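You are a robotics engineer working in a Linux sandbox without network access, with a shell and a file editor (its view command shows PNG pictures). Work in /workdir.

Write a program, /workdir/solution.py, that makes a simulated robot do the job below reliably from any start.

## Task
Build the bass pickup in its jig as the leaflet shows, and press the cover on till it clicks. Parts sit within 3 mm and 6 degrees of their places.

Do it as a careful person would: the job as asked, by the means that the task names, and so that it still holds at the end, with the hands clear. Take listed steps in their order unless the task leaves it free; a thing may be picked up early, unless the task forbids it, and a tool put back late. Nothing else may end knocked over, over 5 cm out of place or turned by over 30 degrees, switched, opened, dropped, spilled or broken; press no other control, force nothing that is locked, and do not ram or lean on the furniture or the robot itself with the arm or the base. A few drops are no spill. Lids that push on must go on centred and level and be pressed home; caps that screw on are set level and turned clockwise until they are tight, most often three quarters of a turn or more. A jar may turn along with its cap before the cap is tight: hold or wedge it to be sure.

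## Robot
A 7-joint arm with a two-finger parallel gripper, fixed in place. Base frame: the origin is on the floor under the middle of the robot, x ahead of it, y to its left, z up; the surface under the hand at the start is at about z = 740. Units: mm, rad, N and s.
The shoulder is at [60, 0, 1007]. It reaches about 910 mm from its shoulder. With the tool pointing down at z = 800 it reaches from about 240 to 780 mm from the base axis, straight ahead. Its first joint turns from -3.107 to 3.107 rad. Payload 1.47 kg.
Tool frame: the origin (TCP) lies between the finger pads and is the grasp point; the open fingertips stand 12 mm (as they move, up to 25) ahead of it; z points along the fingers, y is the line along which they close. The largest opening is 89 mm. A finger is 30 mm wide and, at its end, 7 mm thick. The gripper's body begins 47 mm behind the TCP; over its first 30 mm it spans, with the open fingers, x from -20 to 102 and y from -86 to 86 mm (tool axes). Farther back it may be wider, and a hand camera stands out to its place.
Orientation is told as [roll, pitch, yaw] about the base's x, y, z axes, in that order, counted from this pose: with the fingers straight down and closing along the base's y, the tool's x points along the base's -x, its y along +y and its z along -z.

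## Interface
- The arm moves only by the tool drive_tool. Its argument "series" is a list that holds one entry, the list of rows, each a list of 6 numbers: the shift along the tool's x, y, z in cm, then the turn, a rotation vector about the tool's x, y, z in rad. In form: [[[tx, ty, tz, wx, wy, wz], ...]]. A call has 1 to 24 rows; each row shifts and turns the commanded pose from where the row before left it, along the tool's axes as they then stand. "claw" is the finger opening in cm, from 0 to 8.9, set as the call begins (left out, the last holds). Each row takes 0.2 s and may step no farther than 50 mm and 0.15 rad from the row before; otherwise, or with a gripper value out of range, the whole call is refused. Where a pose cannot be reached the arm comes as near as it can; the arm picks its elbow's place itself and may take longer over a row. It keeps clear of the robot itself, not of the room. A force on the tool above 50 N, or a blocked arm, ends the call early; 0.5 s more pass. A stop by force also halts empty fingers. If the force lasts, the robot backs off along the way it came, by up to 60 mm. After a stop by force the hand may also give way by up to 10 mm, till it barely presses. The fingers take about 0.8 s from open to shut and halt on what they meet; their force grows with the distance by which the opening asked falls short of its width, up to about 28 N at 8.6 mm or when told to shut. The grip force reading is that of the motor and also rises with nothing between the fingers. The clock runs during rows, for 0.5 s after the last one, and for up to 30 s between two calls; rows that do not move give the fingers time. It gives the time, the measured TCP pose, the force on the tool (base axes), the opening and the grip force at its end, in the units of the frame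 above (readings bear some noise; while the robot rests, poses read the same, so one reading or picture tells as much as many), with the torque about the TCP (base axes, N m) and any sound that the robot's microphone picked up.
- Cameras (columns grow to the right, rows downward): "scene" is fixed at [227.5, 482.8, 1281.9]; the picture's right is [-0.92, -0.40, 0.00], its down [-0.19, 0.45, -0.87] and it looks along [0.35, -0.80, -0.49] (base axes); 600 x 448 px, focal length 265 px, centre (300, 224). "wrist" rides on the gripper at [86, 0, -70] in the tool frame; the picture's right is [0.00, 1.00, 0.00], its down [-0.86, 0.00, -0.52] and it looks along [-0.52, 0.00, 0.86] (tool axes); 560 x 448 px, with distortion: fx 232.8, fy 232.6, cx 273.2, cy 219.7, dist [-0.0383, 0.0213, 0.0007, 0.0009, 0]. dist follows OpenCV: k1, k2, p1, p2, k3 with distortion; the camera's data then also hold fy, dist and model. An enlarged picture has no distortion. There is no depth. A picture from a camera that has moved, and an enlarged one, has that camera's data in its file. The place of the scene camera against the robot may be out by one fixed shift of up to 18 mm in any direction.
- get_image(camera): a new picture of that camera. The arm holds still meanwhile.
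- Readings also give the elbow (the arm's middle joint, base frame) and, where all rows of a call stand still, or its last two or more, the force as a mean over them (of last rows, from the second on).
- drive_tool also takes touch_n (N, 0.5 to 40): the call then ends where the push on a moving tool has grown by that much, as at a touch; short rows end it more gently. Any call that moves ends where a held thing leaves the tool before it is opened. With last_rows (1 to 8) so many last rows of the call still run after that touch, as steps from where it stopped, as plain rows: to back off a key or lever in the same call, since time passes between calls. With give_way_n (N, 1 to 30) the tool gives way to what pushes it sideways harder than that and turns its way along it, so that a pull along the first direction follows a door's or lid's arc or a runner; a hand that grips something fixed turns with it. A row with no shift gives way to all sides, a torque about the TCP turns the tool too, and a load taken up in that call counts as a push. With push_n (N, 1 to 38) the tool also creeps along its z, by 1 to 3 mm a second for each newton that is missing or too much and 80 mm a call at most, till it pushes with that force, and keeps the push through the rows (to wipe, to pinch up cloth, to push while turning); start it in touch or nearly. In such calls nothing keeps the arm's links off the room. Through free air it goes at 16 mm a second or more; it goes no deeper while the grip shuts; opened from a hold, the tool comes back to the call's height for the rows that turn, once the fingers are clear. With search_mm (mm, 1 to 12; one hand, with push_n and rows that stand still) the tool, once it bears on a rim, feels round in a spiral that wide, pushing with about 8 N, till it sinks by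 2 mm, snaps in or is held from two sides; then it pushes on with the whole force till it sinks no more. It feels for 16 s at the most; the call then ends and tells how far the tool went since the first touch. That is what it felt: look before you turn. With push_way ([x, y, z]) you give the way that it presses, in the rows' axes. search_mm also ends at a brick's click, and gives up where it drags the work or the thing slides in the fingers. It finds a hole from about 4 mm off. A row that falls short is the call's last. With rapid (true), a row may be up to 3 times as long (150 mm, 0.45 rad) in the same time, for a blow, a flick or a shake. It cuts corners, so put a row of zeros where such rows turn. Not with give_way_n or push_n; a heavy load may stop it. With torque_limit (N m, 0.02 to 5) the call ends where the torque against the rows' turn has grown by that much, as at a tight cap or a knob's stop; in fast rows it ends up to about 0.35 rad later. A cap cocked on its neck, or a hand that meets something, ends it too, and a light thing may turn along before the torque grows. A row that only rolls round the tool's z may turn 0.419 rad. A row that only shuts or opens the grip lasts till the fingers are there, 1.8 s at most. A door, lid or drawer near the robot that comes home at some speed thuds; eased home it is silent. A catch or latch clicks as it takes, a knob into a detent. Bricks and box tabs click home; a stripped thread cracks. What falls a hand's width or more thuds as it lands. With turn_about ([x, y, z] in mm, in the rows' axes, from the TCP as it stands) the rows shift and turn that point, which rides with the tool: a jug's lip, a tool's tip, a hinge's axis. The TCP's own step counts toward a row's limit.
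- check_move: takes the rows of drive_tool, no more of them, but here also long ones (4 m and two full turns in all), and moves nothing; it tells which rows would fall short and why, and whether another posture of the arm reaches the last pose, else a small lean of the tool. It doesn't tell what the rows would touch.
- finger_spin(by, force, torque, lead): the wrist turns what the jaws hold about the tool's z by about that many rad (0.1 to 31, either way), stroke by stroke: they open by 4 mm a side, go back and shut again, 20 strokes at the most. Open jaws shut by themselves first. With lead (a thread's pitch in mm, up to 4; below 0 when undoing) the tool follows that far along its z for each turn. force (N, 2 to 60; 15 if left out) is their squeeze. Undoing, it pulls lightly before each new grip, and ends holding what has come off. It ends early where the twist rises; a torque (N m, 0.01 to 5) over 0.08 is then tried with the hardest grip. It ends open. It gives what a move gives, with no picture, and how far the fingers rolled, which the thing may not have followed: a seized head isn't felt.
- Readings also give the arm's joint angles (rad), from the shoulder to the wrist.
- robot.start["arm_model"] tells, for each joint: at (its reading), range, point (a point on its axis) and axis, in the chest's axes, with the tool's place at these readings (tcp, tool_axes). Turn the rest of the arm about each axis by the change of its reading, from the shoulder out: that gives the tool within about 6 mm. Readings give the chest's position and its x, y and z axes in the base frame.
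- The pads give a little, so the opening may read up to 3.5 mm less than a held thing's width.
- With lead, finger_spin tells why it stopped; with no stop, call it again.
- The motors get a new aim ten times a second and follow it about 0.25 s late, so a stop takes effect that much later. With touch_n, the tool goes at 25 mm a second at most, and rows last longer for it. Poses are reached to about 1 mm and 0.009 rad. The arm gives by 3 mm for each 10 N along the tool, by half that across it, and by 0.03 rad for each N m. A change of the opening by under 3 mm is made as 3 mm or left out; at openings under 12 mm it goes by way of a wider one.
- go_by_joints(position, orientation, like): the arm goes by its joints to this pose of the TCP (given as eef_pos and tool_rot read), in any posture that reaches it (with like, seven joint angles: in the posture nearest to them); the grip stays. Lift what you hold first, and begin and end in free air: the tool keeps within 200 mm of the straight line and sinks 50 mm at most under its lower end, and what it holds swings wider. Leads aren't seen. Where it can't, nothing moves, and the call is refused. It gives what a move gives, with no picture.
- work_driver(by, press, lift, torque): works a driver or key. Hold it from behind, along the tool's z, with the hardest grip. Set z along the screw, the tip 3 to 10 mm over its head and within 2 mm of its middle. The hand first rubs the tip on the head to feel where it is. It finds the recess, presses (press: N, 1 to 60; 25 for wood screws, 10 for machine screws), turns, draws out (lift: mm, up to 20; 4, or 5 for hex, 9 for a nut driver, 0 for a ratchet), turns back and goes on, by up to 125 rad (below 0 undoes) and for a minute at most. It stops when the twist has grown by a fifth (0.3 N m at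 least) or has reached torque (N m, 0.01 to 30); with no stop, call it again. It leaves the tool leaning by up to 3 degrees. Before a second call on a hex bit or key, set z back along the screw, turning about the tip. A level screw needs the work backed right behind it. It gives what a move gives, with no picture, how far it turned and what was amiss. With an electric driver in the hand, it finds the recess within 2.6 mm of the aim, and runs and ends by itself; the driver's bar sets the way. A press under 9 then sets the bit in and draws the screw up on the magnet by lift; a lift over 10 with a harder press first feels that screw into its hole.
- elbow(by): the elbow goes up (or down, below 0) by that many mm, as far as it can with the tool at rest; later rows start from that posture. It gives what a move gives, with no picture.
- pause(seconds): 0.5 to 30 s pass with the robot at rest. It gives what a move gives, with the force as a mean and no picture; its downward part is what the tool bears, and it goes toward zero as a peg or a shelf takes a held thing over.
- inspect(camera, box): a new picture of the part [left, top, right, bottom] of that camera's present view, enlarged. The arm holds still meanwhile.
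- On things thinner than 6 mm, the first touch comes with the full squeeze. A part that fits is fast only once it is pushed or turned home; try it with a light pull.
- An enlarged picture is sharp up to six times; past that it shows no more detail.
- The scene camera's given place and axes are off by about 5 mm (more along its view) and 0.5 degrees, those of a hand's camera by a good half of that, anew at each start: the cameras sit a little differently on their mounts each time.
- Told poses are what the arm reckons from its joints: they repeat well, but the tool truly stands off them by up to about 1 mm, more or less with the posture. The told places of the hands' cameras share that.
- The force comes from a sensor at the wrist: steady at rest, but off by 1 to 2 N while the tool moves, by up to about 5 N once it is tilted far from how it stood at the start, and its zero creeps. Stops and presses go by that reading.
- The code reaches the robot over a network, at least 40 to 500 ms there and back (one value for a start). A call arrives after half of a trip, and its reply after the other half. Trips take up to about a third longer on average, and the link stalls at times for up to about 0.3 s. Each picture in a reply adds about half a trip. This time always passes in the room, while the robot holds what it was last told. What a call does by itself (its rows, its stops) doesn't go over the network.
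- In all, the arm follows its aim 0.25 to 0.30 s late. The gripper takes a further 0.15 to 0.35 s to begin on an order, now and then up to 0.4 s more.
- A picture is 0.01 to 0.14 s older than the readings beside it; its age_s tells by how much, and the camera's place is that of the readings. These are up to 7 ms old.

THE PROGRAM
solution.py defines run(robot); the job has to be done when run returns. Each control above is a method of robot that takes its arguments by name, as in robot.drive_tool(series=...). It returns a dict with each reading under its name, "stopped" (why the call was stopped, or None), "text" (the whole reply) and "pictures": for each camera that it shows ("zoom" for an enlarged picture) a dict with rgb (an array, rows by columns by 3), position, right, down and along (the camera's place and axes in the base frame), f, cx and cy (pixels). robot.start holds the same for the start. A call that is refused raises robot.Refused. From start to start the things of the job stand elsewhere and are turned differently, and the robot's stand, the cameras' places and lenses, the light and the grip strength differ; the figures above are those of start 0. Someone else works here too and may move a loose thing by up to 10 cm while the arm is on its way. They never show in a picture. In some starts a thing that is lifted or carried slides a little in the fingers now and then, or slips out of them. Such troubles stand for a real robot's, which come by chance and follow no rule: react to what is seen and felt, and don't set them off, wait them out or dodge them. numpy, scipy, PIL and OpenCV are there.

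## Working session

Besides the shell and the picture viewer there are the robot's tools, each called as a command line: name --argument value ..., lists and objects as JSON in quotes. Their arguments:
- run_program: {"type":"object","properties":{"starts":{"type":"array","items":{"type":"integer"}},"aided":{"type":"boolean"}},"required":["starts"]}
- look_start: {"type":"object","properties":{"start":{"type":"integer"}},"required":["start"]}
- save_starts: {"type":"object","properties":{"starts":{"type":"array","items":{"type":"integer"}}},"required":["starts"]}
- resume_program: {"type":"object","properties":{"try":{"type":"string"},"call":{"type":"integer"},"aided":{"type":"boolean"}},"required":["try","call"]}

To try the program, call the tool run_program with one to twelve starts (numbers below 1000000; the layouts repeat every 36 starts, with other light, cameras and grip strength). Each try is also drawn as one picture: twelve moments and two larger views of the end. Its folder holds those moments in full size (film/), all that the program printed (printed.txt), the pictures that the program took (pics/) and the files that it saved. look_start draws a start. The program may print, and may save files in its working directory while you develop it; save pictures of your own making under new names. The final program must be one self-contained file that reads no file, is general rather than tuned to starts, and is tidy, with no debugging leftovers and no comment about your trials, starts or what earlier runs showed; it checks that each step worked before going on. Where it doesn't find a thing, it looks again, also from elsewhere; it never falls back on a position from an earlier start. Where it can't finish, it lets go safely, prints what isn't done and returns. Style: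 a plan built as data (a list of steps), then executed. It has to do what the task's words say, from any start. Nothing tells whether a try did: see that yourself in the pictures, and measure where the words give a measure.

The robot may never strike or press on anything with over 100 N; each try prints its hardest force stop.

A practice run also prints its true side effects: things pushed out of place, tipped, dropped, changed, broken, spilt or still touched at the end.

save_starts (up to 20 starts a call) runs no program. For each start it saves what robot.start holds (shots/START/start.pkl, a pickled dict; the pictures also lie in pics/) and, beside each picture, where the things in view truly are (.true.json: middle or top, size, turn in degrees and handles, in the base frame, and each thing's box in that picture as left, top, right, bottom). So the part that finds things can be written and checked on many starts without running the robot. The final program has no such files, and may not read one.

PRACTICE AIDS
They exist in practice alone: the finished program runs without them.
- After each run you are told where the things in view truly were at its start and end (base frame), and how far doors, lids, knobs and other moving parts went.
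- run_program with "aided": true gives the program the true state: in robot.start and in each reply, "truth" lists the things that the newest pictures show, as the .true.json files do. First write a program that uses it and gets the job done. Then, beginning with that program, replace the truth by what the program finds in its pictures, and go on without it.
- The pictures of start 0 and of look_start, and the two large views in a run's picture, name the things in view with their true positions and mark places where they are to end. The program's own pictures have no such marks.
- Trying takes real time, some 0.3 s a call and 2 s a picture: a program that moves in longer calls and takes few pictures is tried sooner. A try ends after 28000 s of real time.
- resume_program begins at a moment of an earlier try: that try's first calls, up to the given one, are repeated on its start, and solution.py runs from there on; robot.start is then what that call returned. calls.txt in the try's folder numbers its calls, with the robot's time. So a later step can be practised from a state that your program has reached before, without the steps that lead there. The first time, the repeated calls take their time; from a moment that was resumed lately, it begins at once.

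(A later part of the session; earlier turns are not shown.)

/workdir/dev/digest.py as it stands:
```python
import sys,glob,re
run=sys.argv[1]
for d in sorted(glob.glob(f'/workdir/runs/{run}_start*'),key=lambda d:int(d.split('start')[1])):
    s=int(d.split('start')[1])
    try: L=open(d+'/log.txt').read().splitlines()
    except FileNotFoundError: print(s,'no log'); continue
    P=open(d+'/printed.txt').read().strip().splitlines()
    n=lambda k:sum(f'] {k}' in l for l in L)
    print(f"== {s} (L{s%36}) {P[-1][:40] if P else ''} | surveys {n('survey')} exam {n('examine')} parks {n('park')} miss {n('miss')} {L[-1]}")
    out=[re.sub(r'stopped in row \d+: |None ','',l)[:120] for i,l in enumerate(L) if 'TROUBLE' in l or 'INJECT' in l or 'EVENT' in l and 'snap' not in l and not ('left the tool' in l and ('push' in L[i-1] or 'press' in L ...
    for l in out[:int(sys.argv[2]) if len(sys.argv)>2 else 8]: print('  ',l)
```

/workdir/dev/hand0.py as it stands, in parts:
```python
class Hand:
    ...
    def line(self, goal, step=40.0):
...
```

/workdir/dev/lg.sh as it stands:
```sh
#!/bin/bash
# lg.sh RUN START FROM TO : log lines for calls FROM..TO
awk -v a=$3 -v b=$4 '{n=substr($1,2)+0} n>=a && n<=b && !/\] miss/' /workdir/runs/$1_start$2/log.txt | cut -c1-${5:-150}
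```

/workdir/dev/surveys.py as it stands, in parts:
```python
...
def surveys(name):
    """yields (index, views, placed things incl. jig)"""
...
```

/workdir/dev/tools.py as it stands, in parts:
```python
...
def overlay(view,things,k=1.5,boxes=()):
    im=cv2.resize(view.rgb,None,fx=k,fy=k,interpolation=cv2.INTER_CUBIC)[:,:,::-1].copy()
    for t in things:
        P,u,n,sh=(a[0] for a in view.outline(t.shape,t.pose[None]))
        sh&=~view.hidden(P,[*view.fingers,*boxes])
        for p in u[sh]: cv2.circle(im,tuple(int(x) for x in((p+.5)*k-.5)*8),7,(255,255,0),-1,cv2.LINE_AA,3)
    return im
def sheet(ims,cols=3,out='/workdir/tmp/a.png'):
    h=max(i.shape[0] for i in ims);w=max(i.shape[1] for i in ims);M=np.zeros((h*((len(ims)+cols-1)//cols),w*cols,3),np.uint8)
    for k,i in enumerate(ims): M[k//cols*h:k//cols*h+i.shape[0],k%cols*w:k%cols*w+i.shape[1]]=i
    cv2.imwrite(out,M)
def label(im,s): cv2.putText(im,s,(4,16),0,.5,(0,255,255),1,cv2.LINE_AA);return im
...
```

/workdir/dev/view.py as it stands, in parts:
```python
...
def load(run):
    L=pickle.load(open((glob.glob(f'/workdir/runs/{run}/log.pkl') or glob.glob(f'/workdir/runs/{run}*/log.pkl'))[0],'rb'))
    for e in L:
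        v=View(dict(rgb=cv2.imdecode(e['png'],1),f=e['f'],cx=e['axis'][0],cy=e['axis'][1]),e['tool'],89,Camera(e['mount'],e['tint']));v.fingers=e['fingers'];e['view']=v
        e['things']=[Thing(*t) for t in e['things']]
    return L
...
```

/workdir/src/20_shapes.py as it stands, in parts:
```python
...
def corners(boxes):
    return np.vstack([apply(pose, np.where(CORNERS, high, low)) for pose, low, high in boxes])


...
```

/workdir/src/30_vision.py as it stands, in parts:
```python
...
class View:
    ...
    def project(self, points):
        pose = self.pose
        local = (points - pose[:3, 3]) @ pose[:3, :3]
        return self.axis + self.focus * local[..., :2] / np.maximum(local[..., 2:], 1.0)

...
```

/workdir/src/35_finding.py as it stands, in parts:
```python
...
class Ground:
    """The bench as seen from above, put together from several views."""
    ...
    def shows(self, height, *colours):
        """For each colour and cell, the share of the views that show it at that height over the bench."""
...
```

run_program --starts '[38,43,49,50,52,54,56,58]'

```text
start 38: the program ran to its end; ended at 479 s after 219 calls; force stops 0; side effects: none; picture: runs/020_start38/film.png
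truly, at the start (base frame, mm): pickup base plate middle [452.0, -185.0, 751.0], turned 113.0 degrees; ceramic bar magnet middle [399.0, -274.0, 744.0], turned -167.0 degrees; wound bass coil middle [767.0, -259.0, 746.0], turned -98.0 degrees; wound bass coil middle [694.0, -97.0, 746.0], turned -29.0 degrees; steel pole piece middle [673.0, -9.0, 751.0], turned -39.0 degrees; steel pole piece middle [704.0, 104.0, 751.0], turned -97.0 degrees; steel pole piece middle [737.0, -56.0, 751.0], turned 6.0 degrees; steel pole piece middle [582.0, 132.0, 751.0], turned -102.0 degrees; steel pole piece middle [534.0, -142.0, 751.0], turned -75.0 degrees; steel pole piece middle [635.0, 129.0, 751.0], turned -105.0 degrees; steel pole piece middle [673.0, -231.0, 751.0], turned -13.0 degrees; steel pole piece middle [383.0, 63.0, 751.0], turned 124.0 degrees; bass pickup cover middle [422.0, -46.0, 751.0], turned -83.0 degrees; pole piece stand middle [557.0, 35.0, 748.0], turned -90.0 degrees
truly, at the end (base frame, mm): pickup base plate middle [492.0, -60.0, 751.0], turned 114.0 degrees; ceramic bar magnet middle [399.0, -274.0, 744.0], turned -167.0 degrees; wound bass coil middle [767.0, -259.0, 746.0], turned -98.0 degrees; wound bass coil middle [694.0, -97.0, 746.0], turned -29.0 degrees; steel pole piece middle [673.0, -9.0, 751.0], turned -39.0 degrees; steel pole piece middle [704.0, 104.0, 751.0], turned -97.0 degrees; steel pole piece middle [737.0, -56.0, 751.0], turned 6.0 degrees; steel pole piece middle [582.0, 132.0, 751.0], turned -102.0 degrees; steel pole piece middle [534.0, -142.0, 751.0], turned -75.0 degrees; steel pole piece middle [635.0, 129.0, 751.0], turned -105.0 degrees; steel pole piece middle [383.0, 63.0, 751.0], turned 124.0 degrees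; bass pickup cover middle [422.0, -46.0, 751.0], turned -83.0 degrees; pole piece stand middle [557.0, 35.0, 748.0], turned -90.0 degrees; plate rest middle [532.0, -310.0, 745.0], turned -90.0 degrees; pickup leaflet middle [934.0, -192.0, 873.0], turned -90.0 degrees
Not done: plate into the jig; magnet into the plate's recess; far coil onto its pins; near coil onto its pins; pole 1 into the far coil; pole 3 into the far coil; pole 2 into the near coil; cover over the coils; press the cover till it clicks

start 43: the program ran to its end; ended at 1781 s after 713 calls; force stops 0; side effects: none; picture: runs/020_start43/film.png
truly, at the start (base frame, mm): pickup base plate middle [459.0, -134.0, 751.0], turned 119.0 degrees; ceramic bar magnet middle [461.0, -354.0, 744.0], turned 47.0 degrees; wound bass coil middle [553.0, -410.0, 746.0], turned -37.0 degrees; wound bass coil middle [673.0, -346.0, 746.0], turned 36.0 degrees; steel pole piece middle [489.0, -42.0, 751.0], turned 24.0 degrees; steel pole piece middle [666.0, -27.0, 751.0], turned 140.0 degrees; steel pole piece middle [679.0, -277.0, 751.0], turned -18.0 degrees; steel pole piece middle [478.0, -246.0, 751.0], turned 14.0 degrees; steel pole piece middle [652.0, -244.0, 751.0], turned 149.0 degrees; steel pole piece middle [625.0, 41.0, 751.0], turned -174.0 degrees; steel pole piece middle [489.0, 45.0, 751.0], turned -165.0 degrees; steel pole piece middle [782.0, -290.0, 751.0], turned 179.0 degrees; bass pickup cover middle [713.0, -177.0, 751.0], turned 168.0 degrees; plate rest middle [532.0, -310.0, 745.0], turned -90.0 degrees
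truly, at the end (base frame, mm): pickup base plate middle [597.0, -150.0, 767.0], turned 90.0 degrees; ceramic bar magnet middle [597.0, -150.0, 762.0], turned -90.0 degrees; wound bass coil middle [585.0, -150.0, 772.0], turned -90.0 degrees; wound bass coil middle [609.0, -150.0, 772.0], turned 90.0 degrees; steel pole piece middle [489.0, -42.0, 751.0], turned 24.0 degrees; steel pole piece middle [609.0, -140.0, 771.0], turned 0.0 degrees; steel pole piece middle [517.0, -217.0, 745.0], turned -89.0 degrees; steel pole piece middle [585.0, -159.0, 771.0], turned -178.0 degrees; steel pole piece middle [625.0, 41.0, 751.0], turned -174.0 degrees; steel pole piece middle [609.0, -178.0, 771.0], turned -161.0 degrees; steel pole piece middle [782.0, -290.0, 751.0], turned 179.0 degrees; bass pickup cover middle [721.0, -164.0, 751.0], turned 89.0 degrees; plate rest middle [532.0, -310.0, 745.0], turned -90.0 degrees; pickup leaflet middle [921.0, -182.0, 873.0], turned -89.0 degrees; pole piece stand middle [557.0, 35.0, 748.0], turned -90.0 degrees
Not done: cover over the coils; press the cover till it clicks

start 49: the program ran to its end; ended at 659 s after 319 calls; force stops 0; side effects: none; picture: runs/020_start49/film.png
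truly, at the start (base frame, mm): pickup base plate middle [417.0, -178.0, 757.0], turned -36.0 degrees; ceramic bar magnet middle [355.0, -52.0, 744.0], turned -113.0 degrees; wound bass coil middle [723.0, -268.0, 746.0], turned -38.0 degrees; wound bass coil middle [598.0, -261.0, 746.0], turned -113.0 degrees; steel pole piece middle [431.0, 115.0, 751.0], turned -17.0 degrees; steel pole piece middle [652.0, 148.0, 751.0], turned -62.0 degrees; steel pole piece middle [620.0, 113.0, 751.0], turned -127.0 degrees; steel pole piece middle [664.0, -145.0, 751.0], turned 178.0 degrees; steel pole piece middle [652.0, 49.0, 751.0], turned 123.0 degrees; steel pole piece middle [395.0, 135.0, 751.0], turned 0.0 degrees; steel pole piece middle [571.0, 278.0, 751.0], turned 27.0 degrees; steel pole piece middle [455.0, 249.0, 751.0], turned -48.0 degrees; bass pickup cover middle [694.0, -78.0, 751.0], turned -158.0 degrees; pole piece stand middle [507.0, 135.0, 748.0], turned -90.0 degrees; plate rest middle [439.0, -241.0, 745.0], turned -108.0 degrees; pickup leaflet middle [874.0, 23.0, 873.0], turned -89.0 degrees
truly, at the end (base frame, mm): pickup base plate middle [542.0, -75.0, 770.0], turned -74.0 degrees; ceramic bar magnet middle [355.0, -52.0, 744.0], turned -113.0 degrees; wound bass coil middle [598.0, -261.0, 746.0], turned -113.0 degrees; steel pole piece middle [431.0, 115.0, 751.0], turned -17.0 degrees; steel pole piece middle [652.0, 148.0, 751.0], turned -62.0 degrees; steel pole piece middle [620.0, 113.0, 751.0], turned -127.0 degrees; steel pole piece middle [652.0, 49.0, 751.0], turned 123.0 degrees; steel pole piece middle [395.0, 135.0, 751.0], turned 0.0 degrees; steel pole piece middle [571.0, 278.0, 751.0], turned 27.0 degrees; steel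 pole piece middle [455.0, 249.0, 751.0], turned -48.0 degrees; pole piece stand middle [507.0, 135.0, 748.0], turned -90.0 degrees; pickup leaflet middle [874.0, 23.0, 873.0], turned -89.0 degrees; tuner washer middle [596.0, 480.0, 761.0], turned -90.0 degrees; brass tuner nut middle [638.0, 480.0, 763.0], turned -90.0 degrees; plate rest middle [439.0, -241.0, 745.0], turned -108.0 degrees; tuner washer middle [596.0, 520.0, 761.0], turned -90.0 degrees
Not done: plate into the jig; magnet into the plate's recess; far coil onto its pins; near coil onto its pins; pole 1 into the far coil; pole 3 into the far coil; pole 2 into the near coil; cover over the coils; press the cover till it clicks

start 50: the program ran to its end; ended at 1274 s after 602 calls; force stops 0; side effects: none; picture: runs/020_start50/film.png
truly, at the start (base frame, mm): pickup base plate middle [536.0, -261.0, 760.0], turned -33.0 degrees; ceramic bar magnet middle [694.0, -100.0, 744.0], turned 133.0 degrees; wound bass coil middle [754.0, -276.0, 746.0], turned -114.0 degrees; wound bass coil middle [760.0, -153.0, 746.0], turned 86.0 degrees; steel pole piece middle [733.0, 207.0, 751.0], turned -49.0 degrees; steel pole piece middle [765.0, 117.0, 751.0], turned 124.0 degrees; steel pole piece middle [629.0, 100.0, 751.0], turned 150.0 degrees; steel pole piece middle [691.0, -232.0, 751.0], turned 85.0 degrees; steel pole piece middle [544.0, -107.0, 751.0], turned 113.0 degrees; steel pole piece middle [508.0, -32.0, 751.0], turned 55.0 degrees; bass pickup cover middle [699.0, 64.0, 751.0], turned -95.0 degrees; plate rest middle [547.0, -302.0, 745.0], turned -98.0 degrees
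truly, at the end (base frame, mm): pickup base plate middle [597.0, -100.0, 767.0], turned -90.0 degrees; wound bass coil middle [609.0, -100.0, 772.0], turned -90.0 degrees; wound bass coil middle [585.0, -99.0, 772.0], turned 90.0 degrees; steel pole piece middle [765.0, 117.0, 751.0], turned 124.0 degrees; steel pole piece middle [770.0, 19.0, 751.0], turned 170.0 degrees; steel pole piece middle [715.0, -25.0, 751.0], turned 21.0 degrees; steel pole piece middle [585.0, -108.0, 771.0], turned 130.0 degrees; steel pole piece middle [691.0, -232.0, 751.0], turned 85.0 degrees; steel pole piece middle [610.0, -90.0, 771.0], turned 135.0 degrees; steel pole piece middle [610.0, -128.0, 771.0], turned 54.0 degrees; bass pickup cover middle [597.0, -100.0, 771.0], turned -90.0 degrees; pole piece stand middle [557.0, 85.0, 748.0], turned -90.0 degrees; plate rest middle [547.0, -302.0, 745.0], turned -98.0 degrees; pickup leaflet middle [913.0, -19.0, 873.0], turned -85.0 degrees
The pickup is built.

start 52: the program ran to its end; ended at 1181 s after 479 calls; force stops 0; side effects: none; picture: runs/020_start52/film.png
truly, at the start (base frame, mm): pickup base plate middle [628.0, -301.0, 751.0], turned 83.0 degrees; ceramic bar magnet middle [527.0, -151.0, 744.0], turned -86.0 degrees; wound bass coil middle [795.0, -146.0, 746.0], turned 96.0 degrees; wound bass coil middle [763.0, -292.0, 746.0], turned 169.0 degrees; steel pole piece middle [534.0, 133.0, 751.0], turned -17.0 degrees; steel pole piece middle [508.0, -80.0, 751.0], turned -94.0 degrees; steel pole piece middle [503.0, 240.0, 751.0], turned 67.0 degrees; steel pole piece middle [646.0, -178.0, 751.0], turned 56.0 degrees; steel pole piece middle [732.0, 72.0, 751.0], turned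 149.0 degrees; steel pole piece middle [570.0, 26.0, 751.0], turned 87.0 degrees; steel pole piece middle [703.0, -160.0, 751.0], turned 125.0 degrees; steel pole piece middle [750.0, 107.0, 751.0], turned 5.0 degrees; bass pickup cover middle [473.0, 27.0, 751.0], turned 163.0 degrees; plate rest middle [582.0, -210.0, 745.0], turned -90.0 degrees; pole piece stand middle [607.0, 135.0, 748.0], turned -90.0 degrees
truly, at the end (base frame, mm): pickup base plate middle [647.0, -50.0, 767.0], turned 90.0 degrees; wound bass coil middle [635.0, -50.0, 772.0], turned 90.0 degrees; wound bass coil middle [659.0, -51.0, 772.0], turned 90.0 degrees; steel pole piece middle [732.0, 72.0, 751.0], turned 149.0 degrees; bass pickup cover middle [537.0, -35.0, 751.0], turned 106.0 degrees; pickup leaflet middle [983.0, -63.0, 873.0], turned -91.0 degrees; plate rest middle [582.0, -210.0, 745.0], turned -90.0 degrees; pole piece stand middle [607.0, 135.0, 748.0], turned -90.0 degrees
Not done: cover over the coils; press the cover till it clicks

start 54: the program ran to its end; ended at 619 s after 293 calls; force stops 0; side effects: none; picture: runs/020_start54/film.png
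truly, at the start (base frame, mm): pickup base plate middle [362.0, -237.0, 751.0], turned 81.0 degrees; ceramic bar magnet middle [446.0, -75.0, 744.0], turned -172.0 degrees; wound bass coil middle [698.0, -355.0, 746.0], turned 114.0 degrees; wound bass coil middle [701.0, -150.0, 746.0], turned 123.0 degrees; steel pole piece middle [448.0, 151.0, 751.0], turned -87.0 degrees; steel pole piece middle [634.0, -125.0, 751.0], turned 112.0 degrees; steel pole piece middle [445.0, -254.0, 751.0], turned 37.0 degrees; steel pole piece middle [686.0, 113.0, 751.0], turned 135.0 degrees; steel pole piece middle [393.0, -120.0, 751.0], turned -178.0 degrees; steel pole piece middle [380.0, 169.0, 751.0], turned -32.0 degrees; steel pole piece middle [613.0, 119.0, 751.0], turned -35.0 degrees; steel pole piece middle [523.0, -256.0, 751.0], turned -46.0 degrees; bass pickup cover middle [617.0, 10.0, 751.0], turned 77.0 degrees; plate rest middle [482.0, -310.0, 745.0], turned -90.0 degrees; pole piece stand middle [507.0, 35.0, 748.0], turned -90.0 degrees
truly, at the end (base frame, mm): pickup base plate middle [547.0, -150.0, 767.0], turned 90.0 degrees; ceramic bar magnet middle [548.0, -150.0, 762.0], turned 90.0 degrees; wound bass coil middle [614.0, -173.0, 746.0], turned 89.0 degrees; wound bass coil middle [559.0, -150.0, 772.0], turned 90.0 degrees; steel pole piece middle [634.0, -125.0, 751.0], turned 112.0 degrees; steel pole piece middle [445.0, -254.0, 751.0], turned 37.0 degrees; steel pole piece middle [686.0, 113.0, 751.0], turned 135.0 degrees; steel pole piece middle [393.0, -120.0, 751.0], turned -178.0 degrees; steel pole piece middle [613.0, 119.0, 751.0], turned -35.0 degrees; steel pole piece middle [523.0, -256.0, 751.0], turned -46.0 degrees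; bass pickup cover middle [617.0, 10.0, 751.0], turned 77.0 degrees; plate rest middle [482.0, -310.0, 745.0], turned -90.0 degrees; pole piece stand middle [507.0, 35.0, 748.0], turned -90.0 degrees; pickup leaflet middle [869.0, -97.0, 873.0], turned -90.0 degrees
Not done: near coil onto its pins; pole 1 into the far coil; pole 3 into the far coil; pole 2 into the near coil; cover over the coils; press the cover till it clicks

start 56: the program ran to its end; ended at 1496 s after 604 calls; force stops 0; side effects: none; picture: runs/020_start56/film.png
truly, at the start (base frame, mm): pickup base plate middle [670.0, -158.0, 751.0], turned 51.0 degrees; ceramic bar magnet middle [559.0, -267.0, 744.0], turned -84.0 degrees; wound bass coil middle [450.0, -45.0, 746.0], turned -43.0 degrees; wound bass coil middle [568.0, -387.0, 746.0], turned -2.0 degrees; steel pole piece middle [582.0, 33.0, 751.0], turned 19.0 degrees; steel pole piece middle [499.0, -127.0, 751.0], turned 117.0 degrees; steel pole piece middle [368.0, -61.0, 751.0], turned -46.0 degrees; steel pole piece middle [741.0, -267.0, 751.0], turned -12.0 degrees; steel pole piece middle [359.0, 146.0, 751.0], turned -114.0 degrees; steel pole piece middle [465.0, -166.0, 751.0], turned 150.0 degrees; steel pole piece middle [472.0, -283.0, 761.0], turned 54.0 degrees; steel pole piece middle [637.0, -46.0, 751.0], turned 108.0 degrees; bass pickup cover middle [709.0, 151.0, 751.0], turned 101.0 degrees; plate rest middle [473.0, -306.0, 745.0], turned -113.0 degrees; pole piece stand middle [507.0, 85.0, 748.0], turned -90.0 degrees
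truly, at the end (base frame, mm): pickup base plate middle [547.0, -100.0, 767.0], turned 90.0 degrees; ceramic bar magnet middle [388.0, -210.0, 746.0], turned -126.0 degrees; wound bass coil middle [450.0, -45.0, 746.0], turned -43.0 degrees; wound bass coil middle [568.0, -387.0, 746.0], turned -2.0 degrees; steel pole piece middle [582.0, 33.0, 751.0], turned 19.0 degrees; steel pole piece middle [368.0, -61.0, 751.0], turned -46.0 degrees; steel pole piece middle [741.0, -267.0, 751.0], turned -12.0 degrees; steel pole piece middle [359.0, 146.0, 751.0], turned -114.0 degrees; steel pole piece middle [465.0, -166.0, 751.0], turned 150.0 degrees; steel pole piece middle [472.0, -283.0, 761.0], turned 54.0 degrees; bass pickup cover middle [709.0, 151.0, 751.0], turned 101.0 degrees; plate rest middle [473.0, -306.0, 745.0], turned -113.0 degrees; pole piece stand middle [507.0, 85.0, 748.0], turned -90.0 degrees
Not done: magnet into the plate's recess; far coil onto its pins; near coil onto its pins; pole 1 into the far coil; pole 3 into the far coil; pole 2 into the near coil; cover over the coils; press the cover till it clicks

start 58: the program ran to its end; ended at 1380 s after 690 calls; force stops 0; side effects: none; picture: runs/020_start58/film.png
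truly, at the start (base frame, mm): pickup base plate middle [483.0, -248.0, 751.0], turned 19.0 degrees; ceramic bar magnet middle [768.0, -141.0, 744.0], turned -101.0 degrees; wound bass coil middle [620.0, -297.0, 746.0], turned 151.0 degrees; wound bass coil middle [711.0, -284.0, 746.0], turned 98.0 degrees; steel pole piece middle [535.0, 65.0, 751.0], turned -8.0 degrees; steel pole piece middle [463.0, -91.0, 751.0], turned -56.0 degrees; steel pole piece middle [710.0, 144.0, 751.0], turned 89.0 degrees; steel pole piece middle [678.0, 51.0, 751.0], turned -132.0 degrees; steel pole piece middle [551.0, -52.0, 751.0], turned 170.0 degrees; steel pole piece middle [712.0, 79.0, 751.0], turned -78.0 degrees; steel pole piece middle [766.0, 220.0, 751.0], turned -76.0 degrees; steel pole piece middle [594.0, -19.0, 751.0], turned -29.0 degrees; bass pickup cover middle [759.0, -6.0, 751.0], turned -48.0 degrees; pole piece stand middle [607.0, 135.0, 748.0], turned -90.0 degrees
truly, at the end (base frame, mm): pickup base plate middle [647.0, -50.0, 767.0], turned 90.0 degrees; wound bass coil middle [636.0, -50.0, 772.0], turned 90.0 degrees; wound bass coil middle [659.0, -49.0, 772.0], turned 90.0 degrees; steel pole piece middle [709.0, -88.0, 745.0], turned 162.0 degrees; steel pole piece middle [551.0, -52.0, 751.0], turned 170.0 degrees; steel pole piece middle [712.0, 79.0, 751.0], turned -78.0 degrees; steel pole piece middle [766.0, 220.0, 751.0], turned -76.0 degrees; steel pole piece middle [581.0, -6.0, 745.0], turned -161.0 degrees; bass pickup cover middle [652.0, -49.0, 780.0], turned -90.0 degrees; pole piece stand middle [607.0, 135.0, 748.0], turned -90.0 degrees; plate rest middle [582.0, -210.0, 745.0], turned -90.0 degrees; pickup leaflet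 middle [950.0, -56.0, 873.0], turned -87.0 degrees
Not done: cover over the coils; press the cover till it clicks
```

```bash
cd /workdir && python dev/digest.py 020 22 | cut -c1-150 | grep -v "not in the fingers"
```

```text
== 38 (L2) Not done: plate into the jig; magnet int | surveys 4 exam 2 parks 0 miss 2 [219 p82] cpu 106
   [64 p24] INJECT plate [ 576.5 -156.9  798.9] jig [ 596.2 -150.5  748. ]
   [122 p46] INJECT plate [404.6 168.8 798.7] jig [ 596.2 -150.5  748. ]
   [171 p64] EVENT the held thing left the tool [554.8, -81.1, 799.1]
   [172 p64] EVENT the held thing left the tool [585.5, -134.2, 791.8]
   [218 p82] EVENT the held thing left the tool [494.7, -97.9, 808.0]
== 43 (L7) Not done: cover over the coils; press th | surveys 7 exam 21 parks 3 miss 0 [711 p235] cpu 499
   [87 p27] INJECT magnet [ 594.8 -155.4  819. ] jig [ 597.1 -150.3  748. ]
   [181 p55] EVENT refused go_by_joints it found no way there; nothing moved
   [185 p56] EVENT refused go_by_joints it found no way there; nothing moved
   [278 p69] INJECT pole [ 563.  -202.2  829.6] jig [ 597.1 -150.3  748. ]
   [400 p110] INJECT pole [624.2 -95.5 835.5] jig [ 597.1 -150.3  748. ]
   [486 p140] INJECT cover [ 663.4 -166.6  829.3] jig [ 597.1 -150.3  748. ]
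   [555 p167] INJECT cover [ 645.2 -166.1  833.7] jig [ 597.1 -150.3  748. ]
   [632 p199] TROUBLE cover over the coils no cover is to be seen
   [710 p235] TROUBLE cover over the coils no cover is to be seen
== 49 (L13) Not done: plate into the jig; magnet int | surveys 5 exam 8 parks 1 miss 0 [319 p129] cpu 174
   [66 p27] TROUBLE plate into the jig the plate is not where it was
   [112 p45] INJECT plate [517.2 -70.5 799.8] jig [546.8 -49.5 748. ]
   [192 p73] INJECT plate [521.5 -97.7 799.2] jig [546.8 -49.5 748. ]
   [260 p102] TROUBLE plate into the jig the plate is not where it was
   [318 p129] TROUBLE plate into the jig no plate is to be seen
== 50 (L14) The pickup is built. | surveys 7 exam 9 parks 3 miss 0 [602 p192] cpu 306
   [70 p23] INJECT plate [ 575.4 -107.5  798.7] jig [597.4 -99.4 748. ]
   [140 p50] INJECT plate [ 487.5 -109.2  813.8] jig [597.4 -99.4 748. ]
   [211 p71] INJECT magnet [613.6 -99.5 820.2] jig [597.4 -99.4 748. ]
   [269 p90] INJECT coil [ 675.9 -123.7  824.1] jig [597.4 -99.4 748. ]
   [438 p151] INJECT coil [ 510.1 -129.6  824.3] jig [597.4 -99.4 748. ]
== 52 (L16) Not done: cover over the coils; press th | surveys 6 exam 7 parks 1 miss 0 [479 p155] cpu 207
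   [96 p27] TROUBLE far coil onto its pins the coil is not where it was
   [190 p54] INJECT pole [646.1 -77.1 831.5] jig [647.2 -49.5 748. ]
   [246 p75] INJECT pole [634.5 -29.6 829.6] jig [647.2 -49.5 748. ]
   [383 p114] INJECT cover [585.1 -23.  829.6] jig [647.2 -49.5 748. ]
   [430 p134] TROUBLE cover over the coils there is no room to take the cover
   [478 p155] TROUBLE cover over the coils the cover is not where it was
== 54 (L18) Not done: near coil onto its pins; pole  | surveys 4 exam 3 parks 0 miss 0 [293 p94] cpu 83
   [137 p34] INJECT coil [ 586.2 -216.   825.7] jig [ 546.9 -149.8  748. ]
   [193 p55] INJECT coil [ 591.2 -175.7  825.2] jig [ 546.9 -149.8  748. ]
   [241 p73] TROUBLE near coil onto its pins the fingers do not get down beside the coil
   [292 p94] TROUBLE near coil onto its pins the fingers do not get down beside the coil
== 56 (L20) Not done: magnet into the plate's recess | surveys 7 exam 29 parks 0 miss 1 [604 p227] cpu 548
   [79 p30] EVENT the held thing left the tool [605.3, -127.5, 809.0]
   [148 p58] INJECT plate [ 563.5 -108.4  809. ] jig [547.1 -99.9 748. ]
   [248 p93] INJECT magnet [ 551.3 -157.5  819.5] jig [547.1 -99.9 748. ]
   [350 p133] TROUBLE magnet into the plate's recess the magnet is not where it was
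   [444 p169] INJECT magnet [ 391.7 -208.9  815.4] jig [547.1 -99.9 748. ]
   [530 p199] TROUBLE magnet into the plate's recess the magnet is not where it was
   [603 p227] TROUBLE magnet into the plate's recess the magnet is not where it was
== 58 (L22) Not done: cover over the coils; press th | surveys 9 exam 12 parks 0 miss 0 [690 p231] cpu 309
   [58 p21] INJECT plate [621.9 -79.1 799.3] jig [646.9 -49.4 748. ]
   [129 p49] INJECT plate [445.7  11.8 799.3] jig [646.9 -49.4 748. ]
   [200 p70] INJECT magnet [454.6   3.6 813.4] jig [646.9 -49.4 748. ]
   [259 p88] INJECT magnet [589.1 -33.9 820.2] jig [646.9 -49.4 748. ]
   [404 p121] INJECT pole [657.3 -40.1 834.9] jig [646.9 -49.4 748. ]
   [500 p151] INJECT cover [730.4 -17.2 830.6] jig [646.9 -49.4 748. ]
   [563 p175] INJECT cover [651.7 -48.4 829.1] jig [646.9 -49.4 748. ]
   [628 p203] TROUBLE cover over the coils no cover is to be seen
   [689 p231] TROUBLE cover over the coils no cover is to be seen
```

```bash
cd /workdir && f() { dev/lg.sh 020 $1 $2 $3 150 | grep -v "push\|press\|unw"; echo; }; f 38 160 219; f 49 48 112; f 49 192 319; f 52 383 479; f 54 193 293
```

```text
[164 p63] survey jig(596,-151,0) stand(555,35,0) cover(421,-45,0) plate(402,171,0) rest(531,-310,0) coil(694,-99,0) coil(766,-259,0) magnet(397,-272,0
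[166 p64] look plate [402.2 170.6 740. ] yaw 119.7 tilt 0.0 0.94 moved [ 0.3 -0.8  0. ]
[168 p64] down cost 0.0 lean 0 twist 1.6 open 61 floor True [ 1.1  0.4 -1.3] [0.  0.3 0.8]
[169 p64] grip 54.0 [-1.3 -0.5  4.4]
[171 p64] EVENT None stopped in row 13: the held thing left the tool [554.8, -81.1, 799.1]
[172 p64] EVENT None stopped in row 4: the held thing left the tool [585.5, -134.2, 791.8]
[173 p64] TROUBLE plate into the jig the plate is not in the fingers
[176 p65] placed plate 0.31 [-1.1 -0.   2.2] [1.2 0.1 2.4]
[212 p81] survey jig(596,-151,0) stand(556,35,0) cover(421,-45,0) plate(494,-55,19) rest(530,-309,0) coil(694,-97,0) coil(766,-260,0) magnet(398,-274,
[214 p82] look plate [494.4 -54.  749. ] yaw 118.2 tilt 19.1 0.89 moved [-0.5  0.3  0.2]
[216 p82] down cost 3.1 lean 19 twist 2.3 open 34 floor False [-0.5  0.1  0.9] [-0.1  0.1  0.5]
[217 p82] grip 26.9 [-0.   0.2  0.5]
[218 p82] EVENT None stopped in row 4: the held thing left the tool [494.7, -97.9, 808.0]
[218 p82] TROUBLE plate into the jig the plate is not in the fingers
[219 p82] cpu 106

[50 p20] rise 0.25863986500212377
[57 p23] examine pole 1 [619.4 113.7 740. ] yaw -3.4 tilt 0.0 0.88
[64 p26] examine pole 1 [651.6  49.3 740. ] yaw 63.8 tilt 0.0 0.91
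[64 p26] survey jig(547,-49,0) stand(506,135,0) cover(694,-78,0) plate(418,-178,8) rest(438,-241,0) coil(598,-260,0) coil(723,-268,0) magnet(354,-52,0
[66 p27] look plate [ 420.2 -173.3  740. ] yaw 141.8 tilt 0.0 0.1 moved [ 1.9  5.2 -6.6]
[66 p27] TROUBLE plate into the jig the plate is not where it was
[69 p28] placed plate 0.35 [ 0.1 -0.2 -0.2] [0.3 0.3 0.6]
[105 p44] survey jig(547,-49,0) stand(506,135,0) cover(694,-77,0) plate(353,-187,0) rest(438,-242,0) coil(723,-267,0) coil(598,-260,0) magnet(356,-50,
[107 p45] look plate [ 351.4 -188.1  740. ] yaw 142.3 tilt 0.1 0.93 moved [-1.1 -0.8  0. ]
[109 p45] down cost 0.2 lean 0 twist 3.1 open 61 floor True [ 0.3  0.1 -0.9] [-0.5  0.1  0.4]
[110 p45] grip 54.1 [-1.5  0.4  4.4]
[112 p45] INJECT plate [517.2 -70.5 799.8] jig [546.8 -49.5 748. ]

[192 p73] INJECT plate [521.5 -97.7 799.2] jig [546.8 -49.5 748. ]
[195 p73] TROUBLE plate into the jig the plate is not in the fingers
[198 p74] placed plate 0.23 [-0.9  0.1  0.3] [1.1 0.4 1.3]
[245 p95] examine plate 1 [541.9 -75.4 759. ] yaw -74.3 tilt 0.1 0.83
[252 p98] examine pole 2 [ 523.1 -115.   757.7] yaw -109.0 tilt 40.9 0.29
[258 p101] examine pole 1 [651.6  49.4 740. ] yaw -156.4 tilt 0.0 0.89
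[258 p101] survey jig(547,-49,0) stand(506,135,0) cover(694,-78,0) rest(438,-242,0) coil(598,-261,0) coil(724,-268,0) magnet(354,-52,0) pole(396,135,0
[260 p102] look plate [542.1 -76.6 759. ] yaw -74.5 tilt 0.1 0.58 moved [ 0.1 -1.2 -0. ]
[260 p102] TROUBLE plate into the jig the plate is not where it was
[263 p103] placed plate 0.24 [-0.9 -0.   0.1] [1.2 0.6 0.5]
[306 p123] examine plate 2 [542.2 -76.7 762. ] yaw -73.7 tilt 4.0 0.46
[318 p129] survey jig(547,-49,0) stand(506,135,0) cover(694,-78,0) rest(438,-242,0) coil(723,-268,0) coil(598,-261,0) magnet(355,-51,0) pole(454,249,0
[318 p129] TROUBLE plate into the jig no plate is to be seen
[319 p129] cpu 174

[383 p114] INJECT cover [585.1 -23.  829.6] jig [647.2 -49.5 748. ]
[386 p114] TROUBLE cover over the coils the cover is not in the fingers
[389 p115] placed cover 0.31 [-1.   0.  -1.3] [1.3 0.3 2. ]
[430 p134] examine pole 1 [718.  -70.  744.8] yaw 97.5 tilt 90.0 0.81
[430 p134] survey jig(647,-50,0) stand(607,136,0) cover(905,99,20) rest(582,-210,0) pole(732,72,0) pole(751,107,0) pole(646,-178,0) pole(703,-160,0) p
[430 p134] TROUBLE cover over the coils there is no room to take the cover
[432 p135] placed cover 0.37 [-1.1 -0.  -1.2] [1.4 0.5 1.5]
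[475 p154] examine pole 1 [740.3 -66.8 744.8] yaw 97.0 tilt 90.0 0.77
[475 p154] survey jig(647,-50,0) stand(608,135,0) cover(903,-98,24) rest(582,-209,0) pole(703,-159,0) pole(732,73,0) pole(751,107,0) pole(646,-177,0) 
[478 p155] look cover [ 912.2 -105.5  746.2] yaw 90.7 tilt 5.7 0.26 moved [  6.9  -3.2 -16. ]
[478 p155] TROUBLE cover over the coils the cover is not where it was
[479 p155] cpu 207

[193 p55] INJECT coil [ 591.2 -175.7  825.2] jig [ 546.9 -149.8  748. ]
[196 p55] TROUBLE near coil onto its pins the coil is not in the fingers
[199 p56] placed coil 0.3 [-1.4  0.2  8.2] [1.5 0.2 9.2]
[235 p72] survey jig(547,-150,0) stand(507,36,0) cover(618,10,0) rest(482,-310,0) coil(614,-174,0) pole(380,168,0) pole(394,-119,0) pole(445,-254,0) p
[238 p73] look coil [ 613.9 -174.   740. ] yaw 88.5 tilt 0.0 0.96 moved [-0.2 -0.3  0. ]
[240 p73] down cost 0.5 lean 0 twist 1.8 open 28 floor False [ 1.4 -0.1  2.1] [-0.2  0.5  0.9]
[241 p73] down cost 0.5 lean 0 twist 1.8 open 28 floor False [ 1.3 -0.1  2.1] [0.  0.4 0.6]
[241 p73] TROUBLE near coil onto its pins the fingers do not get down beside the coil
[244 p74] placed coil 0.35 [ 0.9 -0.2 11.3] [ 1.   0.3 11.8]
[286 p93] examine pole 1 [613.3 119.3 740.1] yaw -23.1 tilt 0.0 0.94
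[286 p93] survey jig(547,-150,0) stand(507,35,0) cover(617,11,0) rest(482,-310,0) coil(614,-173,0) pole(381,168,0) pole(393,-119,0) pole(444,-255,0) p
[289 p94] look coil [ 613.8 -173.7  740. ] yaw 88.6 tilt 0.0 0.94 moved [-0.6 -0.3  0. ]
[291 p94] down cost 0.8 lean 0 twist 1.8 open 28 floor False [ 0.6 -0.   2.4] [-0.2  0.4  0.9]
[292 p94] down cost 0.8 lean 0 twist 1.8 open 28 floor False [ 0.7 -0.   2.4] [0.  0.4 0.6]
[292 p94] TROUBLE near coil onto its pins the fingers do not get down beside the coil
[293 p94] cpu 83
```

```bash
cd /workdir && dev/lg.sh 020 56 248 604 130 | grep -v "push\|press\|unw\|examine pole"; cat > tmp/t.py <<'EOF'
import sys; sys.path.insert(0,'/workdir')
from dev.surveys import *
ims=[]
def best(run,rng,p):
    L=load(run); V=[L[i]['view'] for i in rng if L[i]['tag']=='overview']
    p=np.array(p,float); v=min(V,key=lambda v:np.linalg.norm(v.project(p)-v.limit/2))
    u=v.project(p).astype(int); im=cv2.copyMakeBorder(v.rgb[:,:,::-1],150,150,150,150,0)
    c=im[u[1]+150-105:u[1]+150+105,u[0]+150-130:u[0]+150+130]
    c=cv2.resize(c,None,fx=1.7,fy=1.7,interpolation=cv2.INTER_CUBIC)
    ims.append(label(c,run))
def pic(run,i):
    e=load(run)[i]; ims.append(label(overlay(e['view'],e['things'],0.79),f"{run} {i} {e['share']:.2f}"))
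best('020_start52',range(115,135),(537,-35,750))
best('020_start43',range(167,199),(721,-164,750))
best('020_start58',range(175,203),(652,-49,780))
pic('020_start49',102); pic('020_start54',73); pic('020_start56',199)
sheet(ims,3)
EOF
python tmp/t.py
```

```text
[248 p93] INJECT magnet [ 551.3 -157.5  819.5] jig [547.1 -99.9 748. ]
[251 p93] TROUBLE magnet into the plate's recess the magnet is not in the fingers
[254 p94] placed magnet 0.61 [ 1.  -0.4  7.8] [1.1 0.7 8.2]
[308 p113] examine magnet 1 [ 552.5 -169.3  766.2] yaw -87.8 tilt 85.8 0.44
[314 p116] examine magnet 2 [ 512.  -123.3  764.2] yaw -89.7 tilt 78.8 0.3
[320 p119] examine magnet 5 [ 551.2 -149.6  766. ] yaw -87.5 tilt 90.0 0.76
[348 p132] survey jig(547,-100,0) stand(507,85,0) cover(709,151,0) rest(473,-306,0) coil(450,-45,0) coil(568,-387,0) pole(359,146,
[350 p133] look magnet [ 551.2 -149.3  766. ] yaw -87.1 tilt 90.0 0.59 moved [-0.   0.3 -0. ]
[350 p133] TROUBLE magnet into the plate's recess the magnet is not where it was
[353 p134] placed magnet 0.69 [-0.9 -0.4  8.5] [1.  0.7 9.4]
[407 p154] examine magnet 2 [ 513.8 -119.5  762.7] yaw -90.5 tilt 78.1 0.28
[413 p157] examine magnet 5 [ 551.6 -149.5  766. ] yaw -90.2 tilt 90.0 0.79
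[437 p168] survey jig(547,-100,0) stand(507,85,0) cover(709,151,0) rest(473,-306,0) coil(450,-45,0) coil(568,-386,0) pole(359,146,
[439 p169] look magnet [ 551.3 -149.5  766. ] yaw -90.1 tilt 90.0 0.68 moved [-0.2  0.  -0. ]
[441 p169] down cost 3.2 lean 0 twist 3.4 open 82 floor False [ 0.4 -0.  -0.5] [-0.2  0.1  0.6]
[442 p169] grip 71.9 [-0.3  0.1  0.4]
[444 p169] INJECT magnet [ 391.7 -208.9  815.4] jig [547.1 -99.9 748. ]
[447 p169] TROUBLE magnet into the plate's recess the magnet is not in the fingers
[450 p170] placed magnet 0.69 [-0.9 -0.6  8.4] [1.1 0.8 9.4]
[524 p198] survey jig(547,-100,0) stand(507,85,0) cover(709,150,0) rest(473,-306,0) coil(450,-45,0) coil(568,-387,0) magnet(389,-2
[530 p199] look magnet [ 386.7 -207.8  738.4] yaw 53.3 tilt 11.1 0.51 moved [-2.4  5.4 -1.6]
[530 p199] TROUBLE magnet into the plate's recess the magnet is not where it was
[533 p200] placed magnet 0.68 [-0.9 -0.6  8.5] [0.9 0.7 9. ]
[600 p226] survey jig(547,-100,0) stand(507,85,0) cover(709,151,0) rest(473,-306,0) coil(450,-45,0) coil(568,-387,0) magnet(385,-2
[603 p227] look magnet [ 383.7 -212.5  750.5] yaw 52.9 tilt 6.8 0.51 moved [-1.6 -2.5  9.2]
[603 p227] TROUBLE magnet into the plate's recess the magnet is not where it was
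[604 p227] cpu 548
```

View /workdir/tmp/a.png

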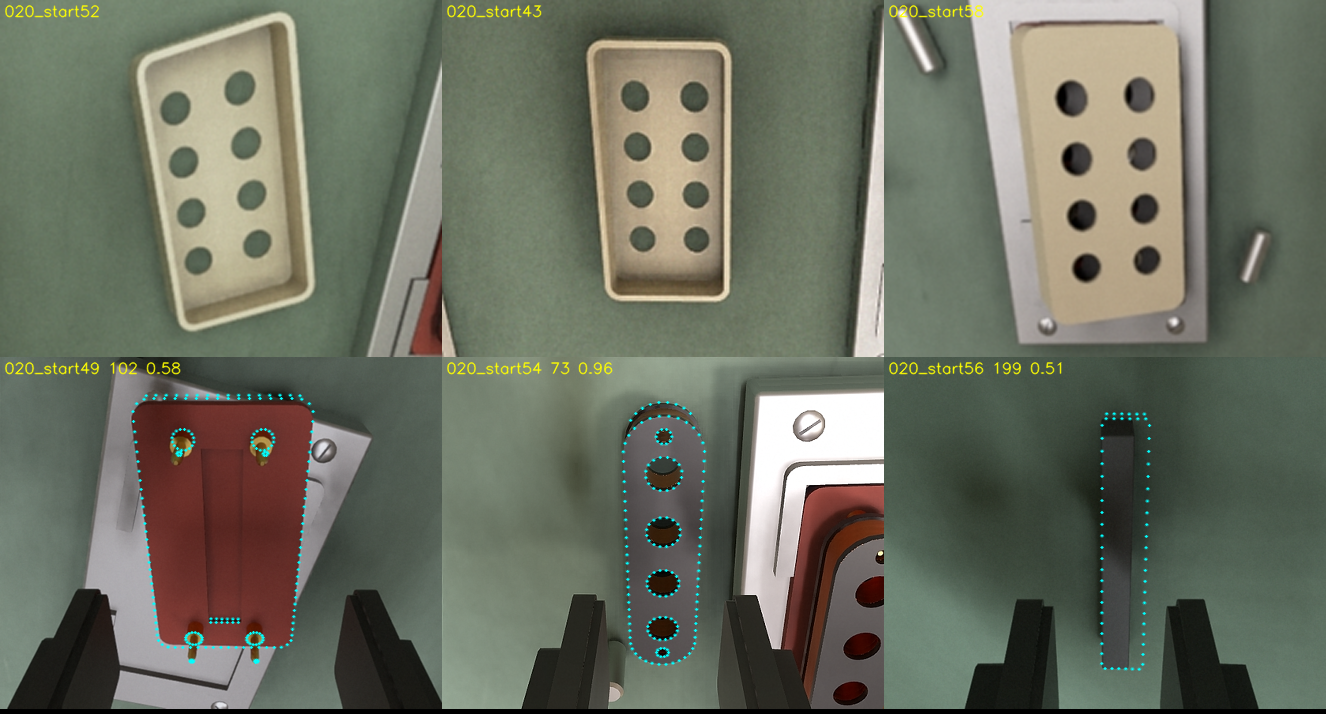

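```bash
cd /workdir && awk '$1>=238 && $1<=241' runs/020_start54/joints.txt | cut -c1-150; cat > tmp/t.py <<'EOF'
import sys; sys.path.insert(0,'/workdir')
from dev.surveys import *
ims=[]
for run,i in (('020_start54',73),('020_start56',199)):
    v=load(run)[i]['view']; k=3
    im=cv2.resize(np.uint8(255*(v.rgb/255)**0.5),None,fx=k,fy=k,interpolation=cv2.INTER_CUBIC)[:,:,::-1].copy()
    for b,c in zip(v.fingers,[(0,255,255),(255,0,255),(0,255,0)]*2):
        P=corners([b]); u=(v.project(P)+.5)*k-.5
        for a in range(8):
            for d in (1,2,4):
                if a&d==0: cv2.line(im,tuple(map(int,u[a])),tuple(map(int,u[a|d])),c,1,cv2.LINE_AA)
    ims.append(im[270*k:,60*k:500*k])
sheet(ims[:1],1)
EOF
python tmp/t.py
```

```text
239 drive_tool [613.2, -174.1, 791.1] [0.0, 0.003, 1.539] [0.431, 0.836, -0.909, 1.717, 0.773, 0.988, 0.831] 27.5 [0.1, 0.2, 0.2]
240 drive_tool [615.3, -174.1, 773.2] [0.002, 0.003, 1.539] [0.422, 0.88, -0.897, 1.707, 0.812, 0.972, 0.813] 27.9 [-0.2, 0.5, 0.9]
241 drive_tool [615.2, -174.1, 773.2] [0.002, 0.003, 1.539] [0.422, 0.878, -0.897, 1.707, 0.812, 0.97, 0.813] 27.5 [0.0, 0.4, 0.6]
```

View /workdir/tmp/a.png

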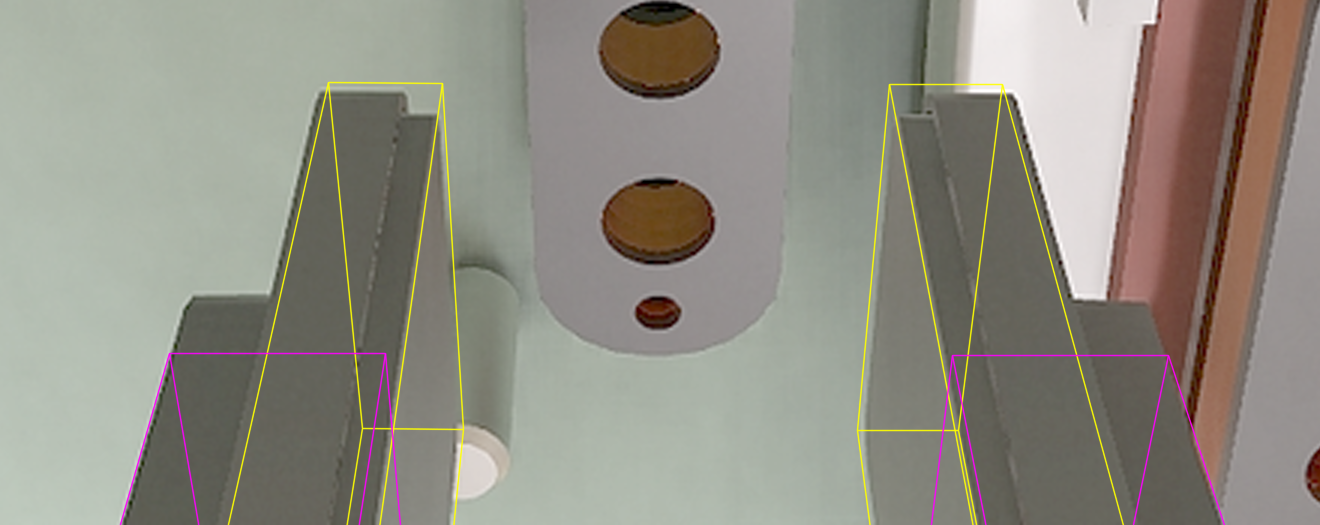

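```bash
cd /workdir && cat > tmp/t.py <<'EOF'
import sys; sys.path.insert(0,'/workdir')
from dev.surveys import *
ims=[]
for name,k in (('020_start52',4),('020_start43',5),('019_start53',1)):
    i,views,known=list(surveys(name))[k]
    g=Ground(views,known)
    m=g.shows(10,'wood','grey','red')
    im=np.uint8(255*np.dstack([m[1]+0*m[0],m[1]*0.6+m[0],m[2]+m[0]+m[1]*0.6]).clip(0,1)); im[g.unseen]=(60,0,60)
    ims.append(label(cv2.resize(im[::-1,::-1].copy(),None,fx=1.1,fy=1.1),f'{name} {i}'))
sheet(ims,3)
EOF
python tmp/t.py
```

```text
(no output)
```

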